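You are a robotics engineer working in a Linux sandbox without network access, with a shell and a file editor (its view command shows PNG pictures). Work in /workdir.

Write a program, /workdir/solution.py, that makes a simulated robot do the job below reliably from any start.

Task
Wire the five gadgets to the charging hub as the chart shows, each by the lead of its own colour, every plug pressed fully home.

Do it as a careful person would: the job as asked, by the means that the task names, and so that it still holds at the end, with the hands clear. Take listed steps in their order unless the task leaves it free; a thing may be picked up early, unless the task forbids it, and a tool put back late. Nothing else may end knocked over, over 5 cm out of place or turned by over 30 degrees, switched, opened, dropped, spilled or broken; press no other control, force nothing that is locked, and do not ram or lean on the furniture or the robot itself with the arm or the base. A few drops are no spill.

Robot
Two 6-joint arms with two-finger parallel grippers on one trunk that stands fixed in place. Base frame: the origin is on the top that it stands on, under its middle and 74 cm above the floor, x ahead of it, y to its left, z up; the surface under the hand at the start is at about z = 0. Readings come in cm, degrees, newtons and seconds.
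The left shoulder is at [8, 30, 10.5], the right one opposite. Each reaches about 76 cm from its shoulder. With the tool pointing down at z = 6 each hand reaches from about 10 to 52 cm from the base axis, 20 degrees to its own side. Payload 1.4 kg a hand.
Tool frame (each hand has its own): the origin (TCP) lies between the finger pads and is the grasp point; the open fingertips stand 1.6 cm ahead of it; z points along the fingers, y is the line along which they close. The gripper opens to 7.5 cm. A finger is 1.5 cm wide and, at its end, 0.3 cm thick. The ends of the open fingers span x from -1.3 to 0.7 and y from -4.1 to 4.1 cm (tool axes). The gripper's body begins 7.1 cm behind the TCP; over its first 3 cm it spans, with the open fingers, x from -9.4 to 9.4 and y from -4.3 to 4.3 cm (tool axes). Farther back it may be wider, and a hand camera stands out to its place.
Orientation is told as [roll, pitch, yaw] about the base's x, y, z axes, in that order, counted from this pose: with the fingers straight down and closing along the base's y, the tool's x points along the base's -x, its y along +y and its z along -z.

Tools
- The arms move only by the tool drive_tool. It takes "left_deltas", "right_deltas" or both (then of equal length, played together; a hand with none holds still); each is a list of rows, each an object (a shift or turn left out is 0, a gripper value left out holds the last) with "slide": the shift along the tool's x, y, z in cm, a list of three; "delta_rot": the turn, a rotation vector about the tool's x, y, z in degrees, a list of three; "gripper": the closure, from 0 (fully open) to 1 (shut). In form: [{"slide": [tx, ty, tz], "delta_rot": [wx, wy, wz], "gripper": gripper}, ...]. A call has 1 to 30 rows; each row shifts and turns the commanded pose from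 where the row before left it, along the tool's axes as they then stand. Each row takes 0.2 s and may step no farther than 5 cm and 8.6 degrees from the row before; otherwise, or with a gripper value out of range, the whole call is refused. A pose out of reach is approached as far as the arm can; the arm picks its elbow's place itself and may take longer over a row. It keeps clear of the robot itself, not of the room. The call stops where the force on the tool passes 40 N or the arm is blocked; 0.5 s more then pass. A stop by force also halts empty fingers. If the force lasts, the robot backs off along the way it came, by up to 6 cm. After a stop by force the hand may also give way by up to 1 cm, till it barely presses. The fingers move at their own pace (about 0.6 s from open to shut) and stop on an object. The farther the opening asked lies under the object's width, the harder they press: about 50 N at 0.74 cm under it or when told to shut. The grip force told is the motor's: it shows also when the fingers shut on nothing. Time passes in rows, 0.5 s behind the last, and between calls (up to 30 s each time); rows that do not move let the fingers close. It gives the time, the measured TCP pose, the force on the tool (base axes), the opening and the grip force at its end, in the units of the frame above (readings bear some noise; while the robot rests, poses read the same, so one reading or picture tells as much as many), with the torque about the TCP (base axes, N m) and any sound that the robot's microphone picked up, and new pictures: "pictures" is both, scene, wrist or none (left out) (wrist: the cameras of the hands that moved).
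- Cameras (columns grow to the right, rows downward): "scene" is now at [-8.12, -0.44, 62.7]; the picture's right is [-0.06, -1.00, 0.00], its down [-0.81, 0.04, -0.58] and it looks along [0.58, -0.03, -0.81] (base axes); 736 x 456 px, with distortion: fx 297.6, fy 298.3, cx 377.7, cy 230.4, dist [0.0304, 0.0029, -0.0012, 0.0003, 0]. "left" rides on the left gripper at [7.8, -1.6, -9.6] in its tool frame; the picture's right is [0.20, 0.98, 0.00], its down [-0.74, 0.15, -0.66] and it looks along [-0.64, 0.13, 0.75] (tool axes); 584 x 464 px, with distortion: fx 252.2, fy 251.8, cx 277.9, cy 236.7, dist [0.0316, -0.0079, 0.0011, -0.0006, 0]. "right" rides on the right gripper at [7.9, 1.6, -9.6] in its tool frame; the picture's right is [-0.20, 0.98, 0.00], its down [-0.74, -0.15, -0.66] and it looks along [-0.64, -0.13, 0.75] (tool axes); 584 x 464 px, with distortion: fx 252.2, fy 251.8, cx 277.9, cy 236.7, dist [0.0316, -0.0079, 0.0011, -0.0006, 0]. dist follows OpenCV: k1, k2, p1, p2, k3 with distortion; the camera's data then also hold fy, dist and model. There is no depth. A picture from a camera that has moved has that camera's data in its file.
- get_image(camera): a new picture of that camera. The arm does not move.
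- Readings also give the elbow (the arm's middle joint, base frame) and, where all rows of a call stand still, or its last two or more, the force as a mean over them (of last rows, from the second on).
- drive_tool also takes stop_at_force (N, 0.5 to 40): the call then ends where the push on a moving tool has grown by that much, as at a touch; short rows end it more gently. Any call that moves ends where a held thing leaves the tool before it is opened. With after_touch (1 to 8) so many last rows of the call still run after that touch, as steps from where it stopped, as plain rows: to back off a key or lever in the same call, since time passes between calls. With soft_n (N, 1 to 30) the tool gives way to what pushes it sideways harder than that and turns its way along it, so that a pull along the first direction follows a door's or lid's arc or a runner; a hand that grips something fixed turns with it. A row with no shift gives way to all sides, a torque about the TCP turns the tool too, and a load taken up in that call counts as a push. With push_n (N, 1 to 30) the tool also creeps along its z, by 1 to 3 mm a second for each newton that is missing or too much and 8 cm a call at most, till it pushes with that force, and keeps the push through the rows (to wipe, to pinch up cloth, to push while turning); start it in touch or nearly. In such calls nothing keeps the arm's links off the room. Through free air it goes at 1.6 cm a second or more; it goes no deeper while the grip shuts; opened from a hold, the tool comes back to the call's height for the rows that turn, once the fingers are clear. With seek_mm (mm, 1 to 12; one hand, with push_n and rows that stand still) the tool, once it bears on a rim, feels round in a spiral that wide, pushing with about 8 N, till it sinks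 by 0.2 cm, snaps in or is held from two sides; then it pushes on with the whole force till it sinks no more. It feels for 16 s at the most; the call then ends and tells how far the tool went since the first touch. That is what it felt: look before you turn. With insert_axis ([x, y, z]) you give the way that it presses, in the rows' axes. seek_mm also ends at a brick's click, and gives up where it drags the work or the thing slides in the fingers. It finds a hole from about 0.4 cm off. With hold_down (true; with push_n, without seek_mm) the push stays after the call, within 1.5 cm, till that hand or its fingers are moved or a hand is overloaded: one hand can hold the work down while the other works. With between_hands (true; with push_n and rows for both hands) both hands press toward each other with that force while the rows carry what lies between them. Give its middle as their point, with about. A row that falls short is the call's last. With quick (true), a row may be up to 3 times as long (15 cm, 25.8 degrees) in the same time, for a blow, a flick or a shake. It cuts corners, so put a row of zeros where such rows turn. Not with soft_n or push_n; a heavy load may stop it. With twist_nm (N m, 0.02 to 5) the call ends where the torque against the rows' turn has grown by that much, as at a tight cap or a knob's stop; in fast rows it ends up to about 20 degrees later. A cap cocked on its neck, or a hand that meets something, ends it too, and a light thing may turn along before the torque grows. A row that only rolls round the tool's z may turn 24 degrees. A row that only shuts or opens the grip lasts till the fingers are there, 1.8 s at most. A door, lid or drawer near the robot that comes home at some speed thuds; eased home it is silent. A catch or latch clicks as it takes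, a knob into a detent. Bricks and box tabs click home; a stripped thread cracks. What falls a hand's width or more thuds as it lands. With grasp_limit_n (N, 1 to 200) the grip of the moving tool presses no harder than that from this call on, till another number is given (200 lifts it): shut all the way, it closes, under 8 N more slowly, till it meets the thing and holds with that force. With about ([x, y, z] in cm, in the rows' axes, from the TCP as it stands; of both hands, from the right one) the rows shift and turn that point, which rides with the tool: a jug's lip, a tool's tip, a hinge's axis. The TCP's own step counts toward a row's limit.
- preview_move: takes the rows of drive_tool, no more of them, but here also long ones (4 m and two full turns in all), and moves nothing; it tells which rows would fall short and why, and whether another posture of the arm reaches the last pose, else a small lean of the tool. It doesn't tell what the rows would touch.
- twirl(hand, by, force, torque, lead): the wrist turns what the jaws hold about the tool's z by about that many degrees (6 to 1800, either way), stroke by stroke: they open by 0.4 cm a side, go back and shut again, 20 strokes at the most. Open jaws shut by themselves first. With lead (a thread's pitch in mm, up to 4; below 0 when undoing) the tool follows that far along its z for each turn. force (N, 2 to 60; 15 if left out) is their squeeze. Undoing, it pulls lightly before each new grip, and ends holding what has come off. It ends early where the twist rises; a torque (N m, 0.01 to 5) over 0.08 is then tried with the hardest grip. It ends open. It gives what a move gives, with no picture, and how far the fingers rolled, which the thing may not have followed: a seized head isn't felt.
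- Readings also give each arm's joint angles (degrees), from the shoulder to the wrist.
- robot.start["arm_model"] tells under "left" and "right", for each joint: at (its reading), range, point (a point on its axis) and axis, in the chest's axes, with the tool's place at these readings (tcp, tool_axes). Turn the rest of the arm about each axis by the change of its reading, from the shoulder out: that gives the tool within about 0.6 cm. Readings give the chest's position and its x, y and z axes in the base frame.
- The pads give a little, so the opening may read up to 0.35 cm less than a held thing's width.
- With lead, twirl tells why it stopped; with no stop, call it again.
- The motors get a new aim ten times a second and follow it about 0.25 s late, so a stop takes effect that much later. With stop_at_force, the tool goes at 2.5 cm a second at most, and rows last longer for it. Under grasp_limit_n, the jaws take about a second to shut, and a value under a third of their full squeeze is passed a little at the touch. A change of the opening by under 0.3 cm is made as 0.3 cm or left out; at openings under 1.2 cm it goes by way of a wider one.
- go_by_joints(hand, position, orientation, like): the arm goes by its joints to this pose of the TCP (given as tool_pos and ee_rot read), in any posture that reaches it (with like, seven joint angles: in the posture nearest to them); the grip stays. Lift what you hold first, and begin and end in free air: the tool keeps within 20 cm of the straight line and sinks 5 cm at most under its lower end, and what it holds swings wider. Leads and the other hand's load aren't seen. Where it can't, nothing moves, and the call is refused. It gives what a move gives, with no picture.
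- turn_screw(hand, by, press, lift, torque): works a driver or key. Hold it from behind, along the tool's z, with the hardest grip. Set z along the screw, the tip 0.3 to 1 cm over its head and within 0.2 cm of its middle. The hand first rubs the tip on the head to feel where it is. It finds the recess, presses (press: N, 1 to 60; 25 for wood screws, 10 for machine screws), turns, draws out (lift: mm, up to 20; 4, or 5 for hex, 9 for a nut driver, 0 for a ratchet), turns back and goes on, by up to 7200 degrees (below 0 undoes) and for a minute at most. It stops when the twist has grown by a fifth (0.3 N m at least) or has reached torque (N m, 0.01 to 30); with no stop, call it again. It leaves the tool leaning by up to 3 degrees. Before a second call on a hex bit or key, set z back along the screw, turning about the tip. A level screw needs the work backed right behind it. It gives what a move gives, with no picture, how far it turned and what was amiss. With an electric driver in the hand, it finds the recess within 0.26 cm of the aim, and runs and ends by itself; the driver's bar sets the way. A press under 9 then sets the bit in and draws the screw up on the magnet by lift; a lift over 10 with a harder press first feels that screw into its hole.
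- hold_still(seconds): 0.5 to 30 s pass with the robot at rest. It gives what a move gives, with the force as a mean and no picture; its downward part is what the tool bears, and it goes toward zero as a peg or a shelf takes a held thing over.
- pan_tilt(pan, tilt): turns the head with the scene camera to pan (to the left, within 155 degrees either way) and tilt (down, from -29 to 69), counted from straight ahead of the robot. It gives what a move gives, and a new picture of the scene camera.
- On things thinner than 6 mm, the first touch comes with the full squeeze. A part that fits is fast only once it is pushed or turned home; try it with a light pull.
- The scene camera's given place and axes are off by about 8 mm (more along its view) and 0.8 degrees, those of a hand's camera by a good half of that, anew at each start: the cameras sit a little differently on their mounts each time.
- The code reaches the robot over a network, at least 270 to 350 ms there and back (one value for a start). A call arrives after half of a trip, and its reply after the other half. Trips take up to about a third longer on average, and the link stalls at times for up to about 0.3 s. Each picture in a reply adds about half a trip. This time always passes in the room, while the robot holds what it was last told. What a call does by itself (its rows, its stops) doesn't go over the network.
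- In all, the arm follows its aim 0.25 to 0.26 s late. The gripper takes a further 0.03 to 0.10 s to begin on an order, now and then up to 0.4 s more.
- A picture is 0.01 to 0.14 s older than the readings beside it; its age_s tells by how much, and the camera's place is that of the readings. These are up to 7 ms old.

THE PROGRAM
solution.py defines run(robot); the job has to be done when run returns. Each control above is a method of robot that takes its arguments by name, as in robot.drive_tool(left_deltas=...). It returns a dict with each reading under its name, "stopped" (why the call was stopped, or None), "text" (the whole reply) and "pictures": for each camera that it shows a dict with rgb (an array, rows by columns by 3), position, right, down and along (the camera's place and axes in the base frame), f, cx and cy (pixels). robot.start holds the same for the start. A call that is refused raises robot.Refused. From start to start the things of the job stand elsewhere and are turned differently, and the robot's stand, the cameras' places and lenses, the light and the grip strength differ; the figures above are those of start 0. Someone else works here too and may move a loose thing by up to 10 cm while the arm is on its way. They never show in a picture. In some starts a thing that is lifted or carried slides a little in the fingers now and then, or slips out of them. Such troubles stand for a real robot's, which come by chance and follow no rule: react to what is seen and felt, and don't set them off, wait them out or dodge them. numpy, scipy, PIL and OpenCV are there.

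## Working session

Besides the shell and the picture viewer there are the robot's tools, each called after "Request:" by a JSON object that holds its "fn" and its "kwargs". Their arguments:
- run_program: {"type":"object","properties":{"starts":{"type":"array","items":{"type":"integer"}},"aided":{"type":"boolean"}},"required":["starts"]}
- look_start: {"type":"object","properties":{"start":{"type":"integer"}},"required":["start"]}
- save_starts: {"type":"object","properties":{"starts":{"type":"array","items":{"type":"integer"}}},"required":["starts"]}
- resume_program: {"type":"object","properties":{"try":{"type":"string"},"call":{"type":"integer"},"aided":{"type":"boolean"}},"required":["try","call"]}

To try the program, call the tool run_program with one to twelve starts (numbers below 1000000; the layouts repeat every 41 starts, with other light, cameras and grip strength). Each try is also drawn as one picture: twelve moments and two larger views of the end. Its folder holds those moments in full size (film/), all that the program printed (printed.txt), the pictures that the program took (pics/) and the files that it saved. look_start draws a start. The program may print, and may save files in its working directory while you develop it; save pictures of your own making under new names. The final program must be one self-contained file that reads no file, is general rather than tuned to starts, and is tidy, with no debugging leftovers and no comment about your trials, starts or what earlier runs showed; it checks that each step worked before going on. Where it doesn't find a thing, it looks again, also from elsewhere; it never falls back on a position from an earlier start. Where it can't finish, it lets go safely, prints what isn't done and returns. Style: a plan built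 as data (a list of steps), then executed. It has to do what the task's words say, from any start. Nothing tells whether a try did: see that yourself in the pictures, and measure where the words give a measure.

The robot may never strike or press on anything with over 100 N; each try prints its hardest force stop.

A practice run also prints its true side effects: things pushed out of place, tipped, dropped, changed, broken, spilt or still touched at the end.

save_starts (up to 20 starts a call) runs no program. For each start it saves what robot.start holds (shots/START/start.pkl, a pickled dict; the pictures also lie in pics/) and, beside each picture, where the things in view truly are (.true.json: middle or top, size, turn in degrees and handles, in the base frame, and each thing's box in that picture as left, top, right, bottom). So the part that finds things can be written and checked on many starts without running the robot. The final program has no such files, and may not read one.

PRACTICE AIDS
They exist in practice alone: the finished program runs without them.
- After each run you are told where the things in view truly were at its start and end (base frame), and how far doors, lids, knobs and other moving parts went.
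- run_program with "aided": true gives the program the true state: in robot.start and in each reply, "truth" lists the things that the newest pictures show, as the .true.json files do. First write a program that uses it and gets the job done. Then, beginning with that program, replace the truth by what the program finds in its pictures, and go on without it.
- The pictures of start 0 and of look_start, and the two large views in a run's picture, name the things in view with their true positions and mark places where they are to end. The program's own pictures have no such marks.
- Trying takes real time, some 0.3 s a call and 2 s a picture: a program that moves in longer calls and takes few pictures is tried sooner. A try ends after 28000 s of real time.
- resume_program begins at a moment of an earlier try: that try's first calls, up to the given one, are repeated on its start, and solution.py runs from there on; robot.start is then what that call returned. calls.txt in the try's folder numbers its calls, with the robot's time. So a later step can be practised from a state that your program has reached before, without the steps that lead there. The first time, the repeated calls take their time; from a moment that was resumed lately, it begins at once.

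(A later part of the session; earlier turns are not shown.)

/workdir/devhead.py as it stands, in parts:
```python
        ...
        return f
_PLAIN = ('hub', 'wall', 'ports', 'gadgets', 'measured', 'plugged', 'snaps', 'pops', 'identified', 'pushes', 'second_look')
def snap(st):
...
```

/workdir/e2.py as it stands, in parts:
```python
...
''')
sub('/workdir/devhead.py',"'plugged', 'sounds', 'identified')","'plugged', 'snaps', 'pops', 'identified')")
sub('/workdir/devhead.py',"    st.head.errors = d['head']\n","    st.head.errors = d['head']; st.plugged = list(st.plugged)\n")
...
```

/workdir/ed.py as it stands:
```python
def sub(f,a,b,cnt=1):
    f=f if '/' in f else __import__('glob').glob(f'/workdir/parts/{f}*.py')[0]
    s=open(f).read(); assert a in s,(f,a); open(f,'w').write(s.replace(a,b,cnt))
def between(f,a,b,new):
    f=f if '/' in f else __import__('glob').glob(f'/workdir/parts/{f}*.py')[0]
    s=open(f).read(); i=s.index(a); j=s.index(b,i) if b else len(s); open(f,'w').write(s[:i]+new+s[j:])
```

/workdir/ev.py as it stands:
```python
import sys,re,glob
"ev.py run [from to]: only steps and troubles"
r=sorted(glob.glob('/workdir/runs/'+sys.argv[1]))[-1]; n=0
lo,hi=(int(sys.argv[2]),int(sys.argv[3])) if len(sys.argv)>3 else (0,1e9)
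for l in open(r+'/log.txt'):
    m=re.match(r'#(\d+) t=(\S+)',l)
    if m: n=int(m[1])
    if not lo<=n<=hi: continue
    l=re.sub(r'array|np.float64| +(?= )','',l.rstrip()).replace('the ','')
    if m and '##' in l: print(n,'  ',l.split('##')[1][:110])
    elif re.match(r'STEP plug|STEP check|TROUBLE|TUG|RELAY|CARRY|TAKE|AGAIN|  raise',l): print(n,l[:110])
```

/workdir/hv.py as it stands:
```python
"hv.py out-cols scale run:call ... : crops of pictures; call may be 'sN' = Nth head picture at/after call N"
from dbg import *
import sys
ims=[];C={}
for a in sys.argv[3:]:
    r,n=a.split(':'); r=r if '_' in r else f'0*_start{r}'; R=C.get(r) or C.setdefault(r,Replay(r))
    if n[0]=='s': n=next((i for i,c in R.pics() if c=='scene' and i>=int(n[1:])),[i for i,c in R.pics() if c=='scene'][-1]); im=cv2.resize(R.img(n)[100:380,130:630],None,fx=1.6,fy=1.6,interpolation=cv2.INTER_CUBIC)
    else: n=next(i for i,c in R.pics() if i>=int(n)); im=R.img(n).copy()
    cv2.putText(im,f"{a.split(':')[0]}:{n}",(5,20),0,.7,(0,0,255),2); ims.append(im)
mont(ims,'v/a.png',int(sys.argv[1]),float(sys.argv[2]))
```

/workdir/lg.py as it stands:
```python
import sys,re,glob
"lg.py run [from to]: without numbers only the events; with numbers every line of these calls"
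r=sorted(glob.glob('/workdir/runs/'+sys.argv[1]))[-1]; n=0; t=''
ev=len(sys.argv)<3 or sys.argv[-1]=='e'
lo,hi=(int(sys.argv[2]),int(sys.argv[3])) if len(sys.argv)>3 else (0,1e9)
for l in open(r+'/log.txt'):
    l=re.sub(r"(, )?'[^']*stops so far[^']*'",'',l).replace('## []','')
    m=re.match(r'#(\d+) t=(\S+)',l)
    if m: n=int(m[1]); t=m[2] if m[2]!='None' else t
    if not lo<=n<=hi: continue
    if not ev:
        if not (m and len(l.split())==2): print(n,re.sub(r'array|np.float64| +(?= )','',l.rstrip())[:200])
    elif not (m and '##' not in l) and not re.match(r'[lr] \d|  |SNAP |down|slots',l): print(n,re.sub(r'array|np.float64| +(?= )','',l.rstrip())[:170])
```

Request:
{"fn": "run_program", "kwargs": {"starts": [146,147,149,150,152,154,155,157,158,161,162,163], "aided": true}}

```text
start 146: the program ran to its end; ended at 571 s after 218 calls; force stops 0; side effects: none; picture: runs/022_start146/film.png
truly, at the start (base frame, cm): red lead middle [27.4, 30.6, 0.2]; blue lead middle [19.2, 20.0, 0.2]; blue wide plug middle [17.3, 30.0, 0.5], turned -2.0 degrees; blue small plug middle [21.7, 29.7, 0.5], turned -2.0 degrees; white lead middle [22.9, -11.7, 0.2]; white wide plug middle [18.8, -3.0, 0.5], turned 13.0 degrees; white small plug middle [23.2, -2.1, 0.5], turned 13.0 degrees; yellow lead middle [28.6, -32.5, 0.2]; yellow wide plug middle [20.8, -20.8, 0.5], turned 25.0 degrees; yellow small plug middle [24.8, -19.0, 0.6], turned 25.0 degrees; green lead middle [39.7, -11.0, 4.8]; green wide plug middle [32.8, -0.4, 0.5], turned 18.0 degrees; green small plug middle [37.0, 0.8, 0.5], turned 18.0 degrees; pocket radio middle [44.0, 32.0, 4.3], turned -79.0 degrees; mosquito trap middle [46.9, -34.2, 6.8], turned -88.0 degrees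; emergency lantern middle [46.2, -22.1, 7.5], turned -87.0 degrees
truly, at the end (base frame, cm): red lead middle [27.4, 30.6, 0.2]; red wide plug middle [22.6, 43.3, 0.5], turned 11.0 degrees; red small plug middle [26.9, 44.2, 0.6], turned 11.0 degrees; blue lead middle [19.2, 20.0, 0.2]; blue wide plug middle [17.3, 30.0, 0.5], turned -2.0 degrees; blue small plug middle [21.7, 29.7, 0.5], turned -2.0 degrees; white lead middle [22.9, -11.7, 0.2]; white wide plug middle [18.8, -3.0, 0.5], turned 13.0 degrees; white small plug middle [23.2, -2.1, 0.5], turned 13.0 degrees; yellow lead middle [27.5, -33.4, 0.2]; yellow wide plug middle [16.3, -24.1, 0.5], turned 25.0 degrees; yellow small plug middle [24.9, -18.9, 0.6], turned 24.0 degrees; green lead middle [26.1, -22.2, 0.6]; green wide plug middle [36.2, -13.7, 1.0], turned 126.0 degrees; green small plug middle [35.6, -12.4, 0.8], turned 124.0 degrees
CRASH PicklingError("Can't pickle <class '<run_path>.Sighting'>: import of module '<run_path>' failed")

start 147: the program ran to its end; ended at 992 s after 386 calls; force stops 0; side effects: none; picture: runs/022_start147/film.png
truly, at the start (base frame, cm): red lead middle [19.0, 6.6, 0.2]; red wide plug middle [9.2, 16.0, 0.5], turned 37.0 degrees; red small plug middle [12.7, 18.7, 0.6], turned 37.0 degrees; blue lead middle [29.6, 2.9, 0.2]; blue wide plug middle [27.5, 12.8, 0.5], turned -1.0 degrees; blue small plug middle [31.9, 12.6, 0.5], turned -1.0 degrees; white lead middle [23.0, -19.1, 0.2]; white wide plug middle [16.9, -11.2, 0.5], turned 27.0 degrees; white small plug middle [20.7, -9.3, 0.5], turned 23.0 degrees; yellow lead middle [16.0, -43.8, 0.3]; yellow wide plug middle [19.0, -29.5, 0.5], turned -23.0 degrees; yellow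 small plug middle [23.7, -32.5, 0.6], turned -18.0 degrees; green lead middle [25.2, -27.8, 0.3]; green wide plug middle [29.0, -13.2, 0.5], turned -24.0 degrees; green small plug middle [33.1, -15.0, 0.5], turned -22.0 degrees; wifi router middle [42.8, -19.8, 7.3], turned -91.0 degrees
truly, at the end (base frame, cm): red lead middle [34.7, 5.8, 2.3]; red wide plug middle [41.9, -5.5, 2.9], turned -90.0 degrees; red small plug middle [44.1, 22.4, 2.7], turned -90.0 degrees; blue lead middle [33.3, 5.5, 1.3]; blue wide plug middle [42.0, 1.7, 2.8], turned -91.0 degrees; blue small plug middle [41.5, 10.6, 2.8], turned -90.0 degrees; white lead middle [33.3, -17.9, 1.4]; white wide plug middle [42.0, -12.7, 2.8], turned -90.0 degrees; white small plug middle [43.5, -21.5, 2.8], turned -90.0 degrees; yellow lead middle [30.6, -17.5, 1.1]; yellow wide plug middle [41.9, -2.0, 2.8], turned -86.0 degrees; yellow small plug middle [42.0, -32.4, 2.8], turned -90.0 degrees; green lead middle [30.6, -27.9, 0.9]; green wide plug middle [42.0, -9.1, 2.8], turned -89.0 degrees; green small plug middle [41.2, -44.6, 2.8], turned -92.0 degrees
All five gadgets are wired to the hub.

start 149: the program ran to its end; ended at 1435 s after 515 calls; force stops 0; side effects: none; picture: runs/022_start149/film.png
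truly, at the start (base frame, cm): red lead middle [19.7, 26.5, 0.2]; blue lead middle [34.9, 31.1, 0.2]; blue wide plug middle [30.5, 38.7, 0.5], turned 39.0 degrees; blue small plug middle [34.0, 41.3, 0.5], turned 39.0 degrees; white lead middle [26.2, 0.5, 0.3]; white wide plug middle [30.2, 7.5, 0.5], turned -13.0 degrees; white small plug middle [34.5, 6.3, 0.5], turned -13.0 degrees; yellow lead middle [20.1, -8.7, 0.2]; yellow wide plug middle [12.2, 2.9, 0.5], turned 26.0 degrees; yellow small plug middle [16.1, 4.8, 0.6], turned 26.0 degrees; green lead middle [29.8, -16.3, 0.2]; green wide plug middle [27.9, -1.4, 0.5], turned -1.0 degrees; green small plug middle [32.3, -1.6, 0.5], turned -1.0 degrees; battery pack middle [41.8, 29.0, 6.9], turned -60.0 degrees; mosquito trap middle [45.3, -24.4, 6.8], turned -91.0 degrees; emergency lantern middle [44.6, -14.1, 7.5], turned -89.0 degrees
truly, at the end (base frame, cm): red lead middle [20.1, 26.7, 0.2]; red small plug middle [16.3, 39.6, 0.6], turned 24.0 degrees; blue lead middle [37.1, 30.3, 1.7]; blue wide plug middle [42.0, 21.7, 2.8], turned -91.0 degrees; blue small plug middle [41.5, 30.5, 2.8], turned -90.0 degrees; white lead middle [34.0, 4.0, 1.3]; white wide plug middle [42.0, 7.3, 2.8], turned -90.0 degrees; white small plug middle [43.5, -2.4, 2.8], turned -90.0 degrees; yellow lead middle [38.5, 2.5, 2.1]; yellow wide plug middle [42.0, 18.1, 2.8], turned -89.0 degrees; yellow small plug middle [41.9, -14.3, 2.7], turned -91.0 degrees; green lead middle [30.1, -6.7, 1.0]; green wide plug middle [42.0, 10.9, 2.8], turned -89.0 degrees; green small plug middle [41.2, -24.2, 2.8], turned -93.0 degrees
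Not done: plug the red lead into the pocket radio; plug the red lead into port 3

start 150: the program ran to its end; ended at 1429 s after 543 calls; force stops 1, the hardest at 40 N; side effects: none; picture: runs/022_start150/film.png
truly, at the start (base frame, cm): red lead middle [31.8, 32.4, 0.2]; red wide plug middle [32.7, 42.1, 0.5], turned 32.0 degrees; red small plug middle [36.5, 44.5, 0.6], turned 32.0 degrees; blue lead middle [30.2, 16.8, 0.2]; blue wide plug middle [30.9, 26.9, 0.5], turned -17.0 degrees; blue small plug middle [35.1, 25.5, 0.5], turned -17.0 degrees; white lead middle [35.8, -1.8, 0.2]; white wide plug middle [33.6, 8.1, 0.5], turned 0.0 degrees; white small plug middle [38.0, 8.0, 0.5], turned 0.0 degrees; yellow lead middle [24.3, -31.2, 0.4]; yellow wide plug middle [18.7, -18.3, 0.5], turned 15.0 degrees; yellow small plug middle [23.0, -17.2, 0.6], turned 14.0 degrees; green lead middle [28.1, -24.6, 0.3]; green wide plug middle [31.4, -10.1, 0.5], turned -21.0 degrees; green small plug middle [35.5, -11.6, 0.5], turned -21.0 degrees; pocket radio middle [44.1, 33.7, 4.3], turned -99.0 degrees
truly, at the end (base frame, cm): red lead middle [35.8, 16.9, 2.1]; red wide plug middle [42.0, 4.6, 2.8], turned -92.0 degrees; red small plug middle [42.4, 29.3, 2.8], turned -60.0 degrees; blue lead middle [33.3, 15.8, 1.5]; blue wide plug middle [42.0, 11.7, 2.9], turned -91.0 degrees; blue small plug middle [41.5, 21.2, 2.8], turned -89.0 degrees; white lead middle [35.9, -8.1, 2.6]; white wide plug middle [38.0, -2.6, 1.4], turned -137.0 degrees; white small plug middle [43.5, -11.5, 2.8], turned -89.0 degrees; yellow lead middle [31.6, -7.0, 1.2]; yellow wide plug middle [42.0, 8.1, 2.8], turned -90.0 degrees; yellow small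 plug middle [41.9, -22.7, 2.8], turned -91.0 degrees; green lead middle [33.3, -20.6, 0.7]; green wide plug middle [42.0, 0.8, 2.7], turned -87.0 degrees; green small plug middle [41.1, -33.9, 2.8], turned -98.0 degrees
Not done: plug the white lead into port 5

start 152: the program ran to its end; ended at 1664 s after 621 calls; force stops 0; side effects: none; picture: runs/022_start152/film.png
truly, at the start (base frame, cm): red lead middle [25.9, 33.9, 0.2]; red wide plug middle [22.2, 45.7, 0.5], turned 28.0 degrees; red small plug middle [26.0, 47.8, 0.6], turned 28.0 degrees; blue lead middle [37.1, 46.9, 0.2]; blue wide plug middle [40.9, 56.2, 0.5], turned -35.0 degrees; blue small plug middle [44.4, 53.6, 0.5], turned -35.0 degrees; white lead middle [26.3, 11.7, 0.2]; white wide plug middle [27.0, 21.7, 0.5], turned -16.0 degrees; white small plug middle [31.2, 20.4, 0.5], turned -16.0 degrees; yellow lead middle [11.4, -1.8, 0.2]; yellow wide plug middle [10.6, 12.2, 0.5], turned -6.0 degrees; yellow small plug middle [15.0, 11.8, 0.6], turned -6.0 degrees; green lead middle [31.6, -10.7, 0.2]; green wide plug middle [30.5, 4.4, 0.5], turned -4.0 degrees; green small plug middle [34.9, 3.9, 0.5], turned -4.0 degrees; towel middle [36.1, -39.3, 1.3], its own corners [[26.4, -27.3, 0.9], [22.1, -47.6, 0.9], [48.7, -50.3, 0.5], [46.6, -27.3, 0.4]], 46% lying open
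truly, at the end (base frame, cm): red lead middle [25.9, 33.9, 0.2]; red wide plug middle [22.2, 45.7, 0.5], turned 28.0 degrees; red small plug middle [26.0, 47.8, 0.6], turned 28.0 degrees; blue lead middle [37.1, 46.9, 0.2]; blue wide plug middle [40.9, 56.2, 0.5], turned -35.0 degrees; blue small plug middle [44.4, 53.6, 0.5], turned -35.0 degrees; white lead middle [26.3, 11.7, 0.2]; white wide plug middle [27.0, 21.7, 0.5], turned -16.0 degrees; white small plug middle [31.2, 20.4, 0.5], turned -16.0 degrees; yellow lead middle [11.4, -1.8, 0.2]; yellow wide plug middle [10.6, 12.2, 0.5], turned -6.0 degrees; yellow small plug middle [15.0, 11.8, 0.6], turned -6.0 degrees; green lead middle [31.6, -10.7, 0.2]; green wide plug middle [30.5, 4.4, 0.5], turned -4.0 degrees; green small plug middle [34.9, 3.9, 0.5], turned -4.0 degrees; battery pack middle [37.1, 30.7, 6.9], turned -106.0 degrees
CRASH RuntimeError('call limit')

start 154: the program ran to its end; ended at 1014 s after 393 calls; force stops 0; side effects: none; picture: runs/022_start154/film.png
truly, at the start (base frame, cm): red lead middle [23.1, 30.3, 0.2]; blue lead middle [31.4, 17.0, 0.2]; blue wide plug middle [27.9, 25.0, 0.5], turned 1.0 degrees; blue small plug middle [32.3, 24.9, 0.5], turned 1.0 degrees; white lead middle [39.3, 3.0, 0.2]; white wide plug middle [33.7, 11.3, 0.5], turned 24.0 degrees; white small plug middle [37.8, 13.0, 0.5], turned 24.0 degrees; yellow lead middle [27.9, -30.2, 0.2]; yellow wide plug middle [20.4, -18.3, 0.5], turned 23.0 degrees; yellow small plug middle [24.5, -16.6, 0.6], turned 23.0 degrees; green lead middle [23.6, -24.2, 0.5]; green wide plug middle [29.9, -10.8, 0.5], turned -35.0 degrees; green small plug middle [33.4, -13.4, 0.5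], turned -35.0 degrees; pocket radio middle [43.3, 34.7, 4.3], turned -80.0 degrees; emergency lantern middle [47.3, -22.0, 7.5], turned -91.0 degrees; battery pack middle [46.5, 21.7, 6.9], turned -80.0 degrees
truly, at the end (base frame, cm): red lead middle [35.9, 17.2, 1.9]; red wide plug middle [42.0, 4.5, 2.8], turned -90.0 degrees; red small plug middle [44.2, 34.7, 2.8], turned -89.0 degrees; blue lead middle [36.4, 13.7, 1.7]; blue wide plug middle [42.0, 11.7, 2.8], turned -90.0 degrees; blue small plug middle [41.5, 21.7, 2.8], turned -88.0 degrees; white lead middle [40.3, -6.8, 1.8]; white wide plug middle [41.9, -2.6, 2.9], turned -93.0 degrees; white small plug middle [43.5, -12.3, 2.8], turned -89.0 degrees; yellow lead middle [30.6, -7.5, 1.1]; yellow wide plug middle [42.0, 8.1, 2.9], turned -90.0 degrees; yellow small plug middle [42.0, -22.1, 2.8], turned -90.0 degrees; green lead middle [29.8, -16.2, 1.4]; green wide plug middle [42.0, 0.9, 2.8], turned -90.0 degrees; green small plug middle [41.2, -34.3, 2.8], turned -94.0 degrees
All five gadgets are wired to the hub.

start 155: the program ran to its end; ended at 1670 s after 621 calls; force stops 1, the hardest at 46 N; side effects: white plug a is still touched; hub lead white is still touched; picture: runs/022_start155/film.png
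truly, at the start (base frame, cm): red lead middle [21.3, 26.1, 0.2]; blue lead middle [33.1, 26.2, 0.2]; blue wide plug middle [35.7, 36.0, 0.5], turned -27.0 degrees; blue small plug middle [39.5, 33.9, 0.5], turned -27.0 degrees; white lead middle [15.8, -0.6, 0.2]; white wide plug middle [19.1, 8.9, 0.5], turned -31.0 degrees; white small plug middle [22.8, 6.5, 0.5], turned -31.0 degrees; yellow lead middle [29.5, -19.4, 0.2]; yellow wide plug middle [32.6, -9.0, 0.5], turned 22.0 degrees; yellow small plug middle [36.7, -7.3, 0.6], turned 22.0 degrees; green lead middle [46.3, -25.4, 3.7]; green wide plug middle [35.4, -16.9, 0.5], turned 32.0 degrees; green small plug middle [39.1, -14.7, 0.5], turned 32.0 degrees; pocket radio middle [46.6, 33.2, 4.3], turned -94.0 degrees; battery pack middle [47.1, 21.4, 6.9], turned -91.0 degrees; emergency lantern middle [45.8, -24.7, 7.5], turned -97.0 degrees
truly, at the end (base frame, cm): red lead middle [37.2, 17.0, 0.7]; red wide plug middle [30.2, 12.0, 0.9], turned -37.0 degrees; red small plug middle [44.1, 33.1, 2.8], turned -90.0 degrees; blue lead middle [33.1, 16.3, 1.5]; blue wide plug middle [42.0, 11.7, 2.8], turned -91.0 degrees; blue small plug middle [41.5, 21.3, 2.8], turned -88.0 degrees; white lead middle [32.3, -5.6, 5.8]; white wide plug middle [42.2, -2.2, 5.3], turned -90.0 degrees; white small plug middle [24.2, 0.9, 0.7], turned 35.0 degrees; yellow lead middle [29.3, 3.3, 1.5]; yellow wide plug middle [42.0, 8.1, 2.8], turned -88.0 degrees; yellow small plug middle [36.0, -8.1, 0.7], turned -91.0 degrees; green lead middle [37.4, -14.2, 2.4]; green wide plug middle [29.3, -11.5, 0.5], turned 167.0 degrees; green small plug middle [35.7, -21.7, 2.8], turned -148.0 degrees; emergency lantern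 middle [39.9, -14.0, 7.5], turned 174.0 degrees
CRASH RuntimeError('call limit')

start 157: the program ran to its end; ended at 1078 s after 440 calls; force stops 0; side effects: none; picture: runs/022_start157/film.png
truly, at the start (base frame, cm): red lead middle [27.7, 28.4, 0.6]; red wide plug middle [31.3, 41.3, 0.5], turned -24.0 degrees; red small plug middle [35.3, 39.5, 0.6], turned -24.0 degrees; blue lead middle [27.2, 19.2, 0.2]; blue wide plug middle [22.9, 28.4, 0.5], turned 13.0 degrees; blue small plug middle [27.2, 29.2, 0.5], turned 13.0 degrees; white lead middle [24.6, -0.5, 0.2]; white wide plug middle [20.0, 8.5, 0.5], turned 15.0 degrees; white small plug middle [24.3, 9.5, 0.5], turned 15.0 degrees; yellow lead middle [20.2, -29.2, 0.2]; yellow wide plug middle [14.8, -16.3, 0.5], turned 14.0 degrees; yellow small plug middle [19.0, -15.2, 0.6], turned 14.0 degrees; green lead middle [29.1, -12.2, 0.2]; green wide plug middle [33.0, 2.4, 0.5], turned -23.0 degrees; green small plug middle [37.0, 0.5, 0.5], turned -23.0 degrees; battery pack middle [40.6, 20.9, 6.9], turned -66.0 degrees
truly, at the end (base frame, cm): red lead middle [35.5, 18.9, 1.7]; red wide plug middle [42.0, 4.5, 2.8], turned -91.0 degrees; red small plug middle [44.2, 33.5, 2.8], turned -89.0 degrees; blue lead middle [33.0, 16.7, 1.6]; blue wide plug middle [42.0, 11.7, 2.8], turned -90.0 degrees; blue small plug middle [41.5, 20.5, 2.8], turned -90.0 degrees; white lead middle [33.3, -8.2, 1.6]; white wide plug middle [42.0, -2.7, 2.8], turned -90.0 degrees; white small plug middle [43.5, -12.3, 2.8], turned -90.0 degrees; yellow lead middle [31.0, -8.0, 1.3]; yellow wide plug middle [42.0, 8.1, 2.8], turned -90.0 degrees; yellow small plug middle [41.9,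 -23.9, 2.8], turned -90.0 degrees; green lead middle [30.3, -17.1, 1.0]; green wide plug middle [42.0, 0.9, 2.8], turned -89.0 degrees; green small plug middle [41.2, -35.1, 2.8], turned -92.0 degrees
All five gadgets are wired to the hub.

start 158: the program ran to its end; ended at 1037 s after 374 calls; force stops 0; side effects: none; picture: runs/022_start158/film.png
truly, at the start (base frame, cm): red lead middle [17.4, 14.5, 0.2]; red wide plug middle [15.2, 27.9, 0.5], turned 0.0 degrees; red small plug middle [19.6, 27.9, 0.6], turned 0.0 degrees; blue lead middle [29.3, 14.8, 0.2]; blue wide plug middle [28.0, 24.8, 0.5], turned -5.0 degrees; blue small plug middle [32.4, 24.3, 0.5], turned -5.0 degrees; white lead middle [27.8, -12.4, 0.2]; white wide plug middle [27.5, -2.4, 0.5], turned -8.0 degrees; white small plug middle [31.8, -3.2, 0.5], turned -8.0 degrees; yellow lead middle [14.9, -41.3, 0.2]; yellow wide plug middle [18.2, -27.6, 0.5], turned -22.0 degrees; yellow small plug middle [22.3, -29.3, 0.6], turned -22.0 degrees; green lead middle [28.4, -31.0, 0.2]; green wide plug middle [30.6, -16.1, 0.5], turned -17.0 degrees; green small plug middle [34.8, -17.5, 0.5], turned -17.0 degrees; wifi router middle [42.9, -20.4, 7.3], turned -98.0 degrees
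truly, at the end (base frame, cm): red lead middle [39.1, 7.6, 1.2]; red wide plug middle [42.0, -5.5, 2.9], turned -90.0 degrees; red small plug middle [44.2, 24.4, 2.8], turned -89.0 degrees; blue lead middle [33.4, 4.5, 1.6]; blue wide plug middle [42.0, 1.7, 2.8], turned -90.0 degrees; blue small plug middle [41.5, 10.1, 2.8], turned -88.0 degrees; white lead middle [30.6, -37.2, 1.7]; white wide plug middle [34.7, -24.1, 0.5], turned -70.0 degrees; yellow lead middle [32.9, -21.9, 1.4]; yellow wide plug middle [42.0, -1.9, 2.8], turned -89.0 degrees; green lead middle [30.2, -26.9, 1.0]; green wide plug middle [42.0, -9.1, 2.9], turned -89.0 degrees; green small plug middle [35.8, -47.0, 1.1], turned -119.0 degrees; wifi router middle [34.2, -32.6, 7.3], turned -7.0 degrees; emergency lantern middle [46.5, -34.0, 7.5], turned -76.0 degrees; mosquito trap middle [47.1, -45.9, 6.8], turned -90.0 degrees
CRASH TypeError("unsupported operand type(s) for +: 'NoneType' and 'float'")

start 161: the program ran to its end; ended at 1483 s after 537 calls; force stops 0; side effects: none; picture: runs/022_start161/film.png
truly, at the start (base frame, cm): red lead middle [8.3, 60.6, 0.2]; red wide plug middle [9.8, 74.1, 0.5], turned -16.0 degrees; red small plug middle [14.0, 72.9, 0.6], turned -16.0 degrees; blue lead middle [29.9, 59.3, 0.2]; blue wide plug middle [27.6, 69.1, 0.5], turned 0.0 degrees; blue small plug middle [32.0, 69.0, 0.5], turned 0.0 degrees; white lead middle [30.9, 31.4, 0.2]; white wide plug middle [31.8, 39.1, 0.5], turned 14.0 degrees; white small plug middle [36.0, 40.0, 0.5], turned 14.0 degrees; yellow lead middle [19.6, 2.5, 0.3]; yellow wide plug middle [22.7, 16.5, 0.5], turned -20.0 degrees; yellow small plug middle [26.2, 14.6,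 0.6], turned -24.0 degrees; green lead middle [26.8, 14.4, 0.2]; green wide plug middle [31.8, 28.7, 0.5], turned -28.0 degrees; green small plug middle [35.6, 26.4, 0.5], turned -28.0 degrees; wifi router middle [42.6, 28.4, 7.3], turned -92.0 degrees
truly, at the end (base frame, cm): red lead middle [34.5, 55.9, 1.9]; red wide plug middle [42.0, 44.5, 2.9], turned -89.0 degrees; red small plug middle [44.2, 73.1, 2.8], turned -89.0 degrees; blue lead middle [33.1, 55.8, 1.8]; blue wide plug middle [42.0, 51.7, 2.8], turned -90.0 degrees; blue small plug middle [41.5, 60.5, 2.8], turned -88.0 degrees; white lead middle [37.2, 35.4, 1.8]; white wide plug middle [42.0, 37.3, 2.9], turned -90.0 degrees; white small plug middle [43.3, 28.7, 2.8], turned -93.0 degrees; yellow lead middle [30.5, 33.0, 1.3]; yellow wide plug middle [41.9, 48.1, 2.9], turned -89.0 degrees; yellow small plug middle [42.0, 17.9, 2.8], turned -90.0 degrees; green lead middle [30.6, 21.3, 0.9]; green wide plug middle [42.0, 40.9, 2.8], turned -89.0 degrees; green small plug middle [41.2, 4.2, 2.8], turned -90.0 degrees
All five gadgets are wired to the hub.

start 162: the program ran to its end; ended at 318 s after 116 calls; force stops 0; side effects: none; picture: runs/022_start162/film.png
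truly, at the start (base frame, cm): red lead middle [23.1, 16.7, 0.2]; red wide plug middle [21.4, 29.8, 0.5], turned 5.0 degrees; red small plug middle [25.8, 30.2, 0.6], turned 5.0 degrees; blue lead middle [34.5, 20.5, 0.2]; blue wide plug middle [31.5, 30.1, 0.5], turned 5.0 degrees; blue small plug middle [35.9, 30.3, 0.5], turned 5.0 degrees; white lead middle [28.5, -4.6, 0.2]; white wide plug middle [26.6, 5.3, 0.5], turned -2.0 degrees; white small plug middle [31.0, 5.1, 0.5], turned -2.0 degrees; yellow lead middle [32.9, -35.9, 0.2]; yellow wide plug middle [32.0, -21.9, 0.5], turned -5.0 degrees; yellow small plug middle [36.4, -22.3, 0.6], turned -5.0 degrees; green lead middle [32.3, -27.1, 0.3]; green wide plug middle [27.8, -14.5, 0.5], turned 37.0 degrees; green small plug middle [31.4, -11.9, 0.5], turned 37.0 degrees; pocket radio middle [42.7, 28.1, 4.3], turned -77.0 degrees
truly, at the end (base frame, cm): red lead middle [22.0, 17.2, 0.2]; red wide plug middle [21.4, 29.8, 0.5], turned 4.0 degrees; red small plug middle [22.9, 31.2, 0.6], turned -1.0 degrees; blue lead middle [26.4, 17.9, 0.4]; blue wide plug middle [30.0, 25.1, 0.5], turned -45.0 degrees; blue small plug middle [29.9, 27.7, 0.5], turned -31.0 degrees; white lead middle [28.5, -4.6, 0.2]; white wide plug middle [26.6, 5.3, 0.5], turned -2.0 degrees; white small plug middle [31.0, 5.1, 0.5], turned -2.0 degrees; yellow lead middle [32.9, -35.9, 0.2]; yellow wide plug middle [32.0, -21.9, 0.5], turned -5.0 degrees; yellow small plug middle [36.4, -22.3, 0.6], turned -5.0 degrees; green lead middle [32.3, -27.1, 0.3]; green wide plug middle [27.8, -14.5, 0.5], turned 37.0 degrees; green small plug middle [31.4, -11.9, 0.5], turned 37.0 degrees
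CRASH PicklingError("Can't pickle <class '<run_path>.Sighting'>: import of module '<run_path>' failed")

start 163: the program ran to its end; ended at 1599 s after 621 calls; force stops 0; side effects: none; picture: runs/022_start163/film.png
truly, at the start (base frame, cm): red lead middle [24.9, 13.1, 0.2]; red wide plug middle [22.4, 26.0, 0.5], turned -32.0 degrees; red small plug middle [26.1, 23.7, 0.6], turned -32.0 degrees; blue lead middle [32.6, 22.5, 0.2]; blue wide plug middle [29.7, 32.2, 0.5], turned 4.0 degrees; blue small plug middle [34.1, 32.4, 0.5], turned 4.0 degrees; white lead middle [25.4, 1.4, 0.2]; white wide plug middle [17.6, 7.9, 0.5], turned 37.0 degrees; white small plug middle [21.2, 10.5, 0.5], turned 37.0 degrees; yellow lead middle [21.2, -18.6, 0.2]; yellow wide plug middle [17.6, -5.0, 0.5], turned 6.0 degrees; yellow small plug middle [21.9, -4.5, 0.6], turned 6.0 degrees; green lead middle [34.6, -14.3, 0.2]; green wide plug middle [37.9, -1.1, 0.5], turned -8.0 degrees; green small plug middle [42.2, -1.9, 0.5], turned -8.0 degrees; pocket radio middle [43.3, 32.3, 4.3], turned -116.0 degrees
truly, at the end (base frame, cm): red lead middle [40.6, 14.7, 2.6]; red wide plug middle [42.0, 4.5, 2.8], turned -90.0 degrees; red small plug middle [44.2, 33.4, 2.8], turned -90.0 degrees; blue lead middle [33.4, 15.1, 1.6]; blue wide plug middle [42.0, 11.7, 2.8], turned -91.0 degrees; blue small plug middle [41.5, 19.7, 2.8], turned -89.0 degrees; white lead middle [33.3, -7.9, 1.5]; white wide plug middle [42.0, -2.7, 2.9], turned -89.0 degrees; white small plug middle [43.5, -11.8, 2.8], turned -91.0 degrees; yellow lead middle [30.8, -7.5, 0.8]; yellow wide plug middle [41.7, 8.1, 2.7], turned -91.0 degrees; yellow small plug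 middle [41.9, -23.1, 2.7], turned -90.0 degrees; green lead middle [26.4, -9.1, 0.7]; green wide plug middle [42.0, 0.9, 2.8], turned -89.0 degrees; green small plug middle [33.1, -26.5, 1.0], turned -105.0 degrees
Not done: plug the green lead into the mosquito trap
```

```bash
cd /workdir && python3 - <<'EOF'
from ed import *
sub('/workdir/devhead.py',", 'second_look')",")")
EOF
tail -22 runs/022_start158/log.txt | cut -c1-160; python3 ev.py 022_start158 | grep -v 'heard\|raise' | cut -c1-120; python3 ev.py 022_start152 | grep -v 'heard\|raise' | cut -c1-120 | head -20
```

```text
  File "solution.py", line 2085, in check_plugs
    if station.snaps - station.pops < len(station.plugged) and not press_again(station, *plug):
                                                                   ~~~~~~~~~~~^^^^^^^^^^^^^^^^
  File "solution.py", line 2026, in press_again
    arm.travel(arm.model.joints(*fitting.lookout), station.room(), opening=fitting.shape.width + 1.2, look=True)
    ~~~~~~~~~~^^^^^^^^^^^^^^^^^^^^^^^^^^^^^^^^^^^^^^^^^^^^^^^^^^^^^^^^^^^^^^^^^^^^^^^^^^^^^^^^^^^^^^^^^^^^^^^^^^
  File "solution.py", line 1105, in travel
    self.follow(self.route(self.q, goal, room, max(self.opening, opening or 0)), opening=opening, **options)
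                ~~~~~~~~~~^^^^^^^^^^^^^^^^^^^^^^^^^^^^^^^^^^^^^^^^^^^^^^^^^^^^^
  File "solution.py", line 1064, in route
    margin = min(1.5, *(room.clearance(self, q, opening) - 0.2 for q in (start, goal)))
  File "solution.py", line 1064, in <genexpr>
    margin = min(1.5, *(room.clearance(self, q, opening) - 0.2 for q in (start, goal)))
                        ~~~~~~~~~~~~~~^^^^^^^^^^^^^^^^^^
  File "solution.py", line 900, in clearance
    corners, axes = arm.model.links(q)
                    ~~~~~~~~~~~~~~~^^^
  File "solution.py", line 162, in links
    points, axes = arm_links(self.hand, q + self.errors[:6])
                                        ~~^~~~~~~~~~~~~~~~~
TypeError: unsupported operand type(s) for +: 'NoneType' and 'float'

71 CARRY white [ 42.78 -20.26 -7.22] [ 44.14 -21.8 0. ] right [ 0. 0. -1.]
94 STEP plug blue lead into battery pack
95 TAKE blue gadget [32.52 25.69 82.73] right
116 STEP plug blue lead into port 1
120 TAKE blue hub [28.43 25.49 70.47] right
140 STEP plug white lead into wifi router
144 TAKE white gadget [32.03 -1.86 81.85] right
164 STEP plug white lead into port 5
168 TAKE white hub [27.56 -1.51 92.82] right
185 STEP plug yellow lead into emergency lantern
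189 TAKE yellow gadget [ 22.69 -28.23 66.17] right
207 STEP plug yellow lead into port 2
211 RELAY yellow hub [ 18.64 -26.47 64.31] [ 26.24 -11.47 30. ] left [-0.05 -0. 1.66] [-0.67 0. -0.74]
227 TAKE yellow hub [ 26.22 -10.97 51.69] right
247 STEP plug green lead into mosquito trap
251 TAKE green gadget [ 35.2 -16.18 76.91] right
271 TROUBLE green plug does not go into mosquito trap
274 STEP plug green lead into mosquito trap
278 TROUBLE green plug for gadget is nowhere to be seen
278 STEP plug green lead into port 4
279 TAKE green hub [ 38.89 -20.25 22.01] right
298 STEP plug red lead into pocket radio
302 RELAY red gadget [19.63 29.1 87.43] [35.24 26.1 0. ] left [-1.99 0. 1.74] [ 0.34 0. -0.94]
316 TAKE red gadget [34.97 26.92 40.2 ] left
335 STEP plug red lead into port 3
339 TUG red hub [17.65 32.76 72.07] [ 16.52 23.19 114.07] [ 7. -12.12 0. ] right [ 0.67 0. -0.74]
351 TAKE red hub [ 20.66 15.41 118.88] right
369 STEP check that every plug is home
52 TUG blue gadget [44.15 53.92 57.98] [ 35.65 41.38 399.98] [-13.16 4.79 0. ] left [ 0.34 0. -0.94]
64 TUG blue gadget [44.15 53.89 56.12] [ 35.58 41.34 404.12] [-13.16 4.79 0. ] left [ 0.34 0. -0.94]
78 TUG blue gadget [44.15 53.92 57.95] [ 35.64 41.38 399.95] [-13.16 4.79 0. ] left [ 0.34 0. -0.94]
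90 TUG blue gadget [44.14 53.9 56.95] [ 35.68 41.3 404.95] [-13.16 4.79 0. ] left [ 0.34 0. -0.94]
104 CARRY red [45.63 42.6 0.03] [46.28 50. 0. ] left [ 0. 0.26 -0.97]
106 TROUBLE pocket radio is no longer where it was
112 TUG blue gadget [44.15 53.9 57.14] [ 35.73 41.27 405.14] [-13.16 4.79 0. ] left [ 0.34 0. -0.94]
125 TUG blue gadget [44.14 53.9 58.04] [ 35.64 41.34 406.04] [-14. 0. 0.] left [ 0.34 0. -0.94]
137 TUG blue gadget [44.14 53.9 57.63] [ 35.69 41.3 405.63] [-13.16 4.79 0. ] left [ 0.34 0. -0.94]
149 TUG blue gadget [44.15 53.89 56.25] [ 35.61 41.32 404.25] [-13.16 4.79 0. ] left [ 0.34 0. -0.94]
161 CARRY red [45.64 42.61 0.03] [46.28 50. 0. ] left [ 0. 0.26 -0.97]
163 TROUBLE pocket radio is no longer where it was
165 STEP plug blue lead into battery pack
170 TUG blue gadget [44.15 53.92 57.95] [ 35.64 41.39 399.95] [-13.16 4.79 0. ] left [ 0.34 0. -0.94]
183 TUG blue gadget [44.13 53.92 58.62] [ 35.69 41.35 400.62] [-13.16 4.79 0. ] left [ 0.34 0. -0.94]
195 TUG blue gadget [44.16 53.9 56.75] [ 35.65 41.33 404.75] [-13.16 4.79 0. ] left [ 0.34 0. -0.94]
207 TUG blue gadget [44.14 53.92 57.63] [ 35.7 41.32 405.63] [-13.16 4.79 0. ] left [ 0.34 0. -0.94]
219 CARRY red [45.63 42.59 0.1 ] [46.28 50. 0. ] left [ 0. 0.26 -0.97]
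227 TROUBLE no arm gets at gadget's socket for blue lead
227 STEP plug blue lead into battery pack
```

```bash
cd /workdir && python3 lg.py 022_start158 251 273 | cut -c1-170; python3 lg.py 022_start152 44 60 | grep -v '  plugs' | cut -c1-200;  python3 hv.py 3 0.8 158:s250 158:258 158:261 158:s277 152:s44 152:106
```

```text
251 #251 t=698.1 pan_tilt scene
251  gadget red [48.41 24.52 0.04] 0.59 [ 0.05 -0.07 -2.12]
251  gadget blue [47.13 10.32 0.53] 0.68 [ 0.37 -0.02 -2.16]
251  gadget white [ 48.88 -23.7 -34.96] 0.19 [-0.87 2.04 -8.48]
251  gadget yellow [ 47.31 -32.35 0.67] 0.51 [-0.08 -0.3 -2.98]
251  gadget green [ 47.04 -45.93 -0.44] 0.64 [0.08 0.09 8.1 ]
251  plugs red [([19.6, 29.1, 87.9], 0.86, 1.33), ([16.0, 27.9, 63.4], 0.21, 0.78)]
251  plugs green [([30.9, -15.1, 77.7], 0.9, 1.83), ([35.2, -16.2, 76.9], 0.49, 1.5)]
251 crowding 0.14
251 TAKE green gadget [ 35.2 -16.18 76.91] right
252 r 10 [ 32.47 -29.75 32.3 ] [ 0.5 0.6 0.1 0.9 0.4 -0.1] [ 0.5 -0.2 1. ] 2.99
253 #253 t=708.7 right
253 r 13 [ 34.49 -18.68 8.1 ] [-0. 0.6 0.7 -1. -0.8 -0.8] [ 0.2 -0.5 1.1] 2.99
253 close look [ 35.2 -16.18 76.91] [([-0.06, 0.17, -3.86], 1.0, 1.45), ([-4.14, 1.57, -10.84], 1.0, 1.95)]
254 r 3 [ 34.35 -18.65 3.21] [ 0.1 0.6 0.5 -0.7 0.4 0.4] [0.8 0.4 1.3] 2.99
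255 r 3 [ 34.32 -18.62 1.62] [ 0.1 1. 0.7 -1.1 0.4 0.2] [-0.2 -2.4 5.9] 2.99
255 down [-0.01 0.02 -0.04] [-0.2 -2.4 5.9]
256 r 1 [ 34.25 -18.57 1.58] [ 0.1 0.9 0.7 -1.2 0.6 0.2] [-2.1 -1.6 4.8] 1.31
256 width 1.31 1.4
257 #257 t=719.2 right
257 r 24 [ 32.56 -38.6 8.09] [-3.7 -0.4 -2.8 -7.8 12.8 -4.1] [ 3.6 18.3 -3.8] 1.31
257 face [-0.25 -0.73 -0.02] 0.81 [-6.88 7.97 4.04]
258 #258 t=722.9 right ## ['heard: pop']
258 r 13 [ 33.53 -45.74 5.33] [-0.2 0.5 -1.2 -1.3 2.4 -1. ] [-2.2 2.5 -0.6] 1.31
258 held [-0.02 0.56] 0.6 0.25
259 #259 t=726.0 right
259 r 9 [ 37.57 -46.95 3.65] [-0.4 0.5 0.8 -1.5 -0.3 0. ] [ 0.4 -0.8 2.1] 1.31
259 face [0.62 0.45 0.06] 0.57 [-1.47 -0.4 0.25]
260 r 4 [ 39.11 -46.58 3.97] [ 0.5 0.4 -1. -0.3 0.8 0.1] [-1.8 1.1 -0.3] 1.31
261 r 6 [ 39.29 -46.45 4.01] [ 0.8 0.3 -1.1 -3.6 -1.1 -0. ] [-4.3 0.7 -0.6] 1.31
262 #262 t=731.3 right
262 r 2 [ 39.29 -46.45 4.01] [ 0.4 -0.5 -0.6 -3.3 -1.3 -0.3] [-1. -1.2 -0.1] 1.31
262 face [0.06 0.21 0.06] 0.29 [-0.36 -0.35 0.5 ]
262 touch [-0.36 -0.35 0.5 ] [-1. -1.2 -0.1]
263 r 25 [ 39.28 -46.4 3.91] [ 0.7 0.1 -0.3 -3.9 -0.4 0.1] [-3.5 -0.1 2. ] 1.31
263 spiral [0. 0.] [0. 0.] [-0.01 -0.27 0.43] [-3.5 -0.1 2. ]
264 r 25 [ 39.26 -46.35 3.85] [ 0.9 0.7 -0.5 -3.8 -0.6 0.1] [-5.7 -0.1 3. ] 1.31
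264 spiral [0. 0.] [-0.22 0.35] [-0.02 -0.24 0.4 ] [-5.7 -0.1 3. ]
265 r 13 [ 39.45 -46.42 4.07] [ 1.7 0.4 -2.3 -13.1 -4. -0.1] [-16.3 1. 4.9] 1.31
265 press 11 [ 0.17 -0.33 0.6 ] [-16.3 1. 4.9] False
266 r 13 [ 39.58 -46.4 4.13] [ 2.4 0.2 -3.6 -19.6 -6. 0.1] [-21.5 0.6 4.6] 1.31
266 press 17 [ 0.3 -0.29 0.67] [-21.5 0.6 4.6] False
267 r 13 [ 39.66 -46.43 4.21] [ 3.4 0.1 -5.5 -27.8 -8.7 0. ] [-31. 2.8 6.4] 1.31
267 press 24.7 [ 0.38 -0.33 0.76] [-31. 2.8 6.4] False
268 r 13 [ 39.66 -46.4 4.22] [ 3.2 0. -5.2 -28. -8.8 0.1] [-30.3 1.8 4. ] 1.31
268 press 24.7 [ 0.38 -0.29 0.77] [-30.3 1.8 4. ] False
269 r 10 [ 39.28 -46.39 3.96] [ 0.3 0.2 0. -3.8 -1.4 -0.5] [-3. -0.5 4.4] 1.31
269 eased [-0. -0.31 0.49] [-3. -0.5 4.4]
270 r 3 [ 37.7 -46.23 3.26] [-0.2 -0.8 0.6 -0.4 -0.5 -0.4] [ 2.6 -1.5 -0.6] 1.31
271 r 4 [ 32.85 -46.18 3.75] [-0.4 0.2 -0.1 1. -0.7 -0.6] [ 1.2 -1.3 -0.4] 1.31
271  raise the green plug does not go into the mosquito trap
271 TROUBLE the green plug does not go into the mosquito trap
272 r 3 [ 33.21 -46.45 1.94] [-0. 0.7 0.5 -0.5 0.2 -0. ] [ 1.6 -0.8 1.1] 1.31
273 r 1 [ 33.27 -46.61 1.96] [0.1 0.7 0.3 0.2 0.1 0.1] [ 0.6 -0.1 1.6] 2.9
44 #44 t=129.1 right
44 r 11 [34.94 -2.87 7.84] [ 0.1 -0.3 0.4 -0.3 0.5 -0.1] [1.1 2.4 0.9] 5.4
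44 check_gadget yellow [-0.06 -0.36] 0.4 11120
45 r 2 [36.04 -2.94 3.23] [-0.3 0.9 0.4 -0.5 -0.5 -0.2] [-1.5 -0.4 1.8] 5.4
46 r 7 [39.97 -2.92 2.74] [-0.3 0.7 -0.9 -0.1 -0.4 -0.1] [-3. -2.7 -0.6] 5.4
47 r 16 [42.97 -2.87 4.81] [-0.5 -0.1 -1. -1.4 1.1 0. ] [-1.5 -0.6 -0.8] 5.4
47 pushed [ 2.94 -0.02 1.9 ] 2.052813298188716
48 r 3 [35.09 -3.13 6.64] [ 0.3 -0.4 -0.8 0.2 0.1 0.3] [0.8 1.8 0.2] 5.4
49 r 10 [ 34.06 -30.43 28.82] [-0.2 -0.4 0.6 0.4 -0.4 -0.1] [0.3 0.7 1.6] 5.4
50 #50 t=142.8 go_by_joints
51 r 10 [ 27.2 -30.46 60.01] [ 0.6 -0.3 0. -0.6 0.4 -0.3] [ 0.4 -1.5 1.3] 5.4
51 SNAP 51
52 #52 t=147.2 pan_tilt scene
52  gadget red [45.63 42.59 0.07] 0.65 [-0.06 -0.31 -5.86]
52  gadget blue [ 36.21 30.04 -16.16] 0.68 [0.78 0.29 3.47]
52  gadget white [42.24 8.75 23.53] 0.74 [ 0.56 0.08 -2.01]
52  gadget yellow [46.17 -2.65 -1.3 ] 0.71 [-0.12 0.01 0.89]
52  gadget green [ 57.75 -10.94 21.69] 0.59 [-0.44 0.31 2.37]
52 slots {'blue': ([46.03, 40.2 , 0. ]), 'red': ([47.28, 50. , 0. ]), 'white': ([47.03, 7.8 , 0. ]), 'yellow': ([46.18, -2.58, 0. ]), 'green': ([ 45.88, -12.08, 0. ])}
52 TUG blue gadget [44.15 53.92 57.98] [ 35.65 41.38 399.98] [-13.16 4.79 0. ] left [ 0.34 0. -0.94]
53 l 10 [33.65 30.49 29.85] [ 0.2 0.3 0.6 0.5 0.3 -0.1] [ 0.6 -1.7 0.1] 7.5
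54 l 8 [35.27 41.01 8.26] [ 0.2 0.7 0.3 -0.1 -0.6 -0.7] [-1.5 -0.5 1.9] 2.0
55 l 3 [35.15 41.04 3.34] [-0. 0.5 0.6 -0.6 -0.4 -0.3] [0.1 0. 1. ] 2.0
56 l 3 [35.22 40.78 1.56] [ 0.1 0.5 0.7 -0.9 0.2 0.6] [-0.2 0.2 1.3] 2.0
56 down [ 0.07 -0.19 -0.18] [-0.2 0.2 1.3]
57 l 1 [35.16 40.82 1.42] [-0. 0.3 0.6 -0.8 0.2 0.5] [-0.8 0.4 0.7] 0.0
57 width 0.0 0.4
58 l 18 [21.96 45.63 1.95] [ 0.5 0.6 0.5 -0.9 0.8 0.6] [ 0.9 -0.6 0.4] 0.0
59 l 1 [21.89 45.64 1.82] [ 0.2 0.6 0.2 -0.6 0.5 0.2] [0.3 0.2 0.9] 2.0
60 l 4 [21.98 45.69 8.36] [ 0.2 -0.1 -0.9 0.4 -0.2 -0.1] [ 0.4 0.2 -2.1] 2.0
```

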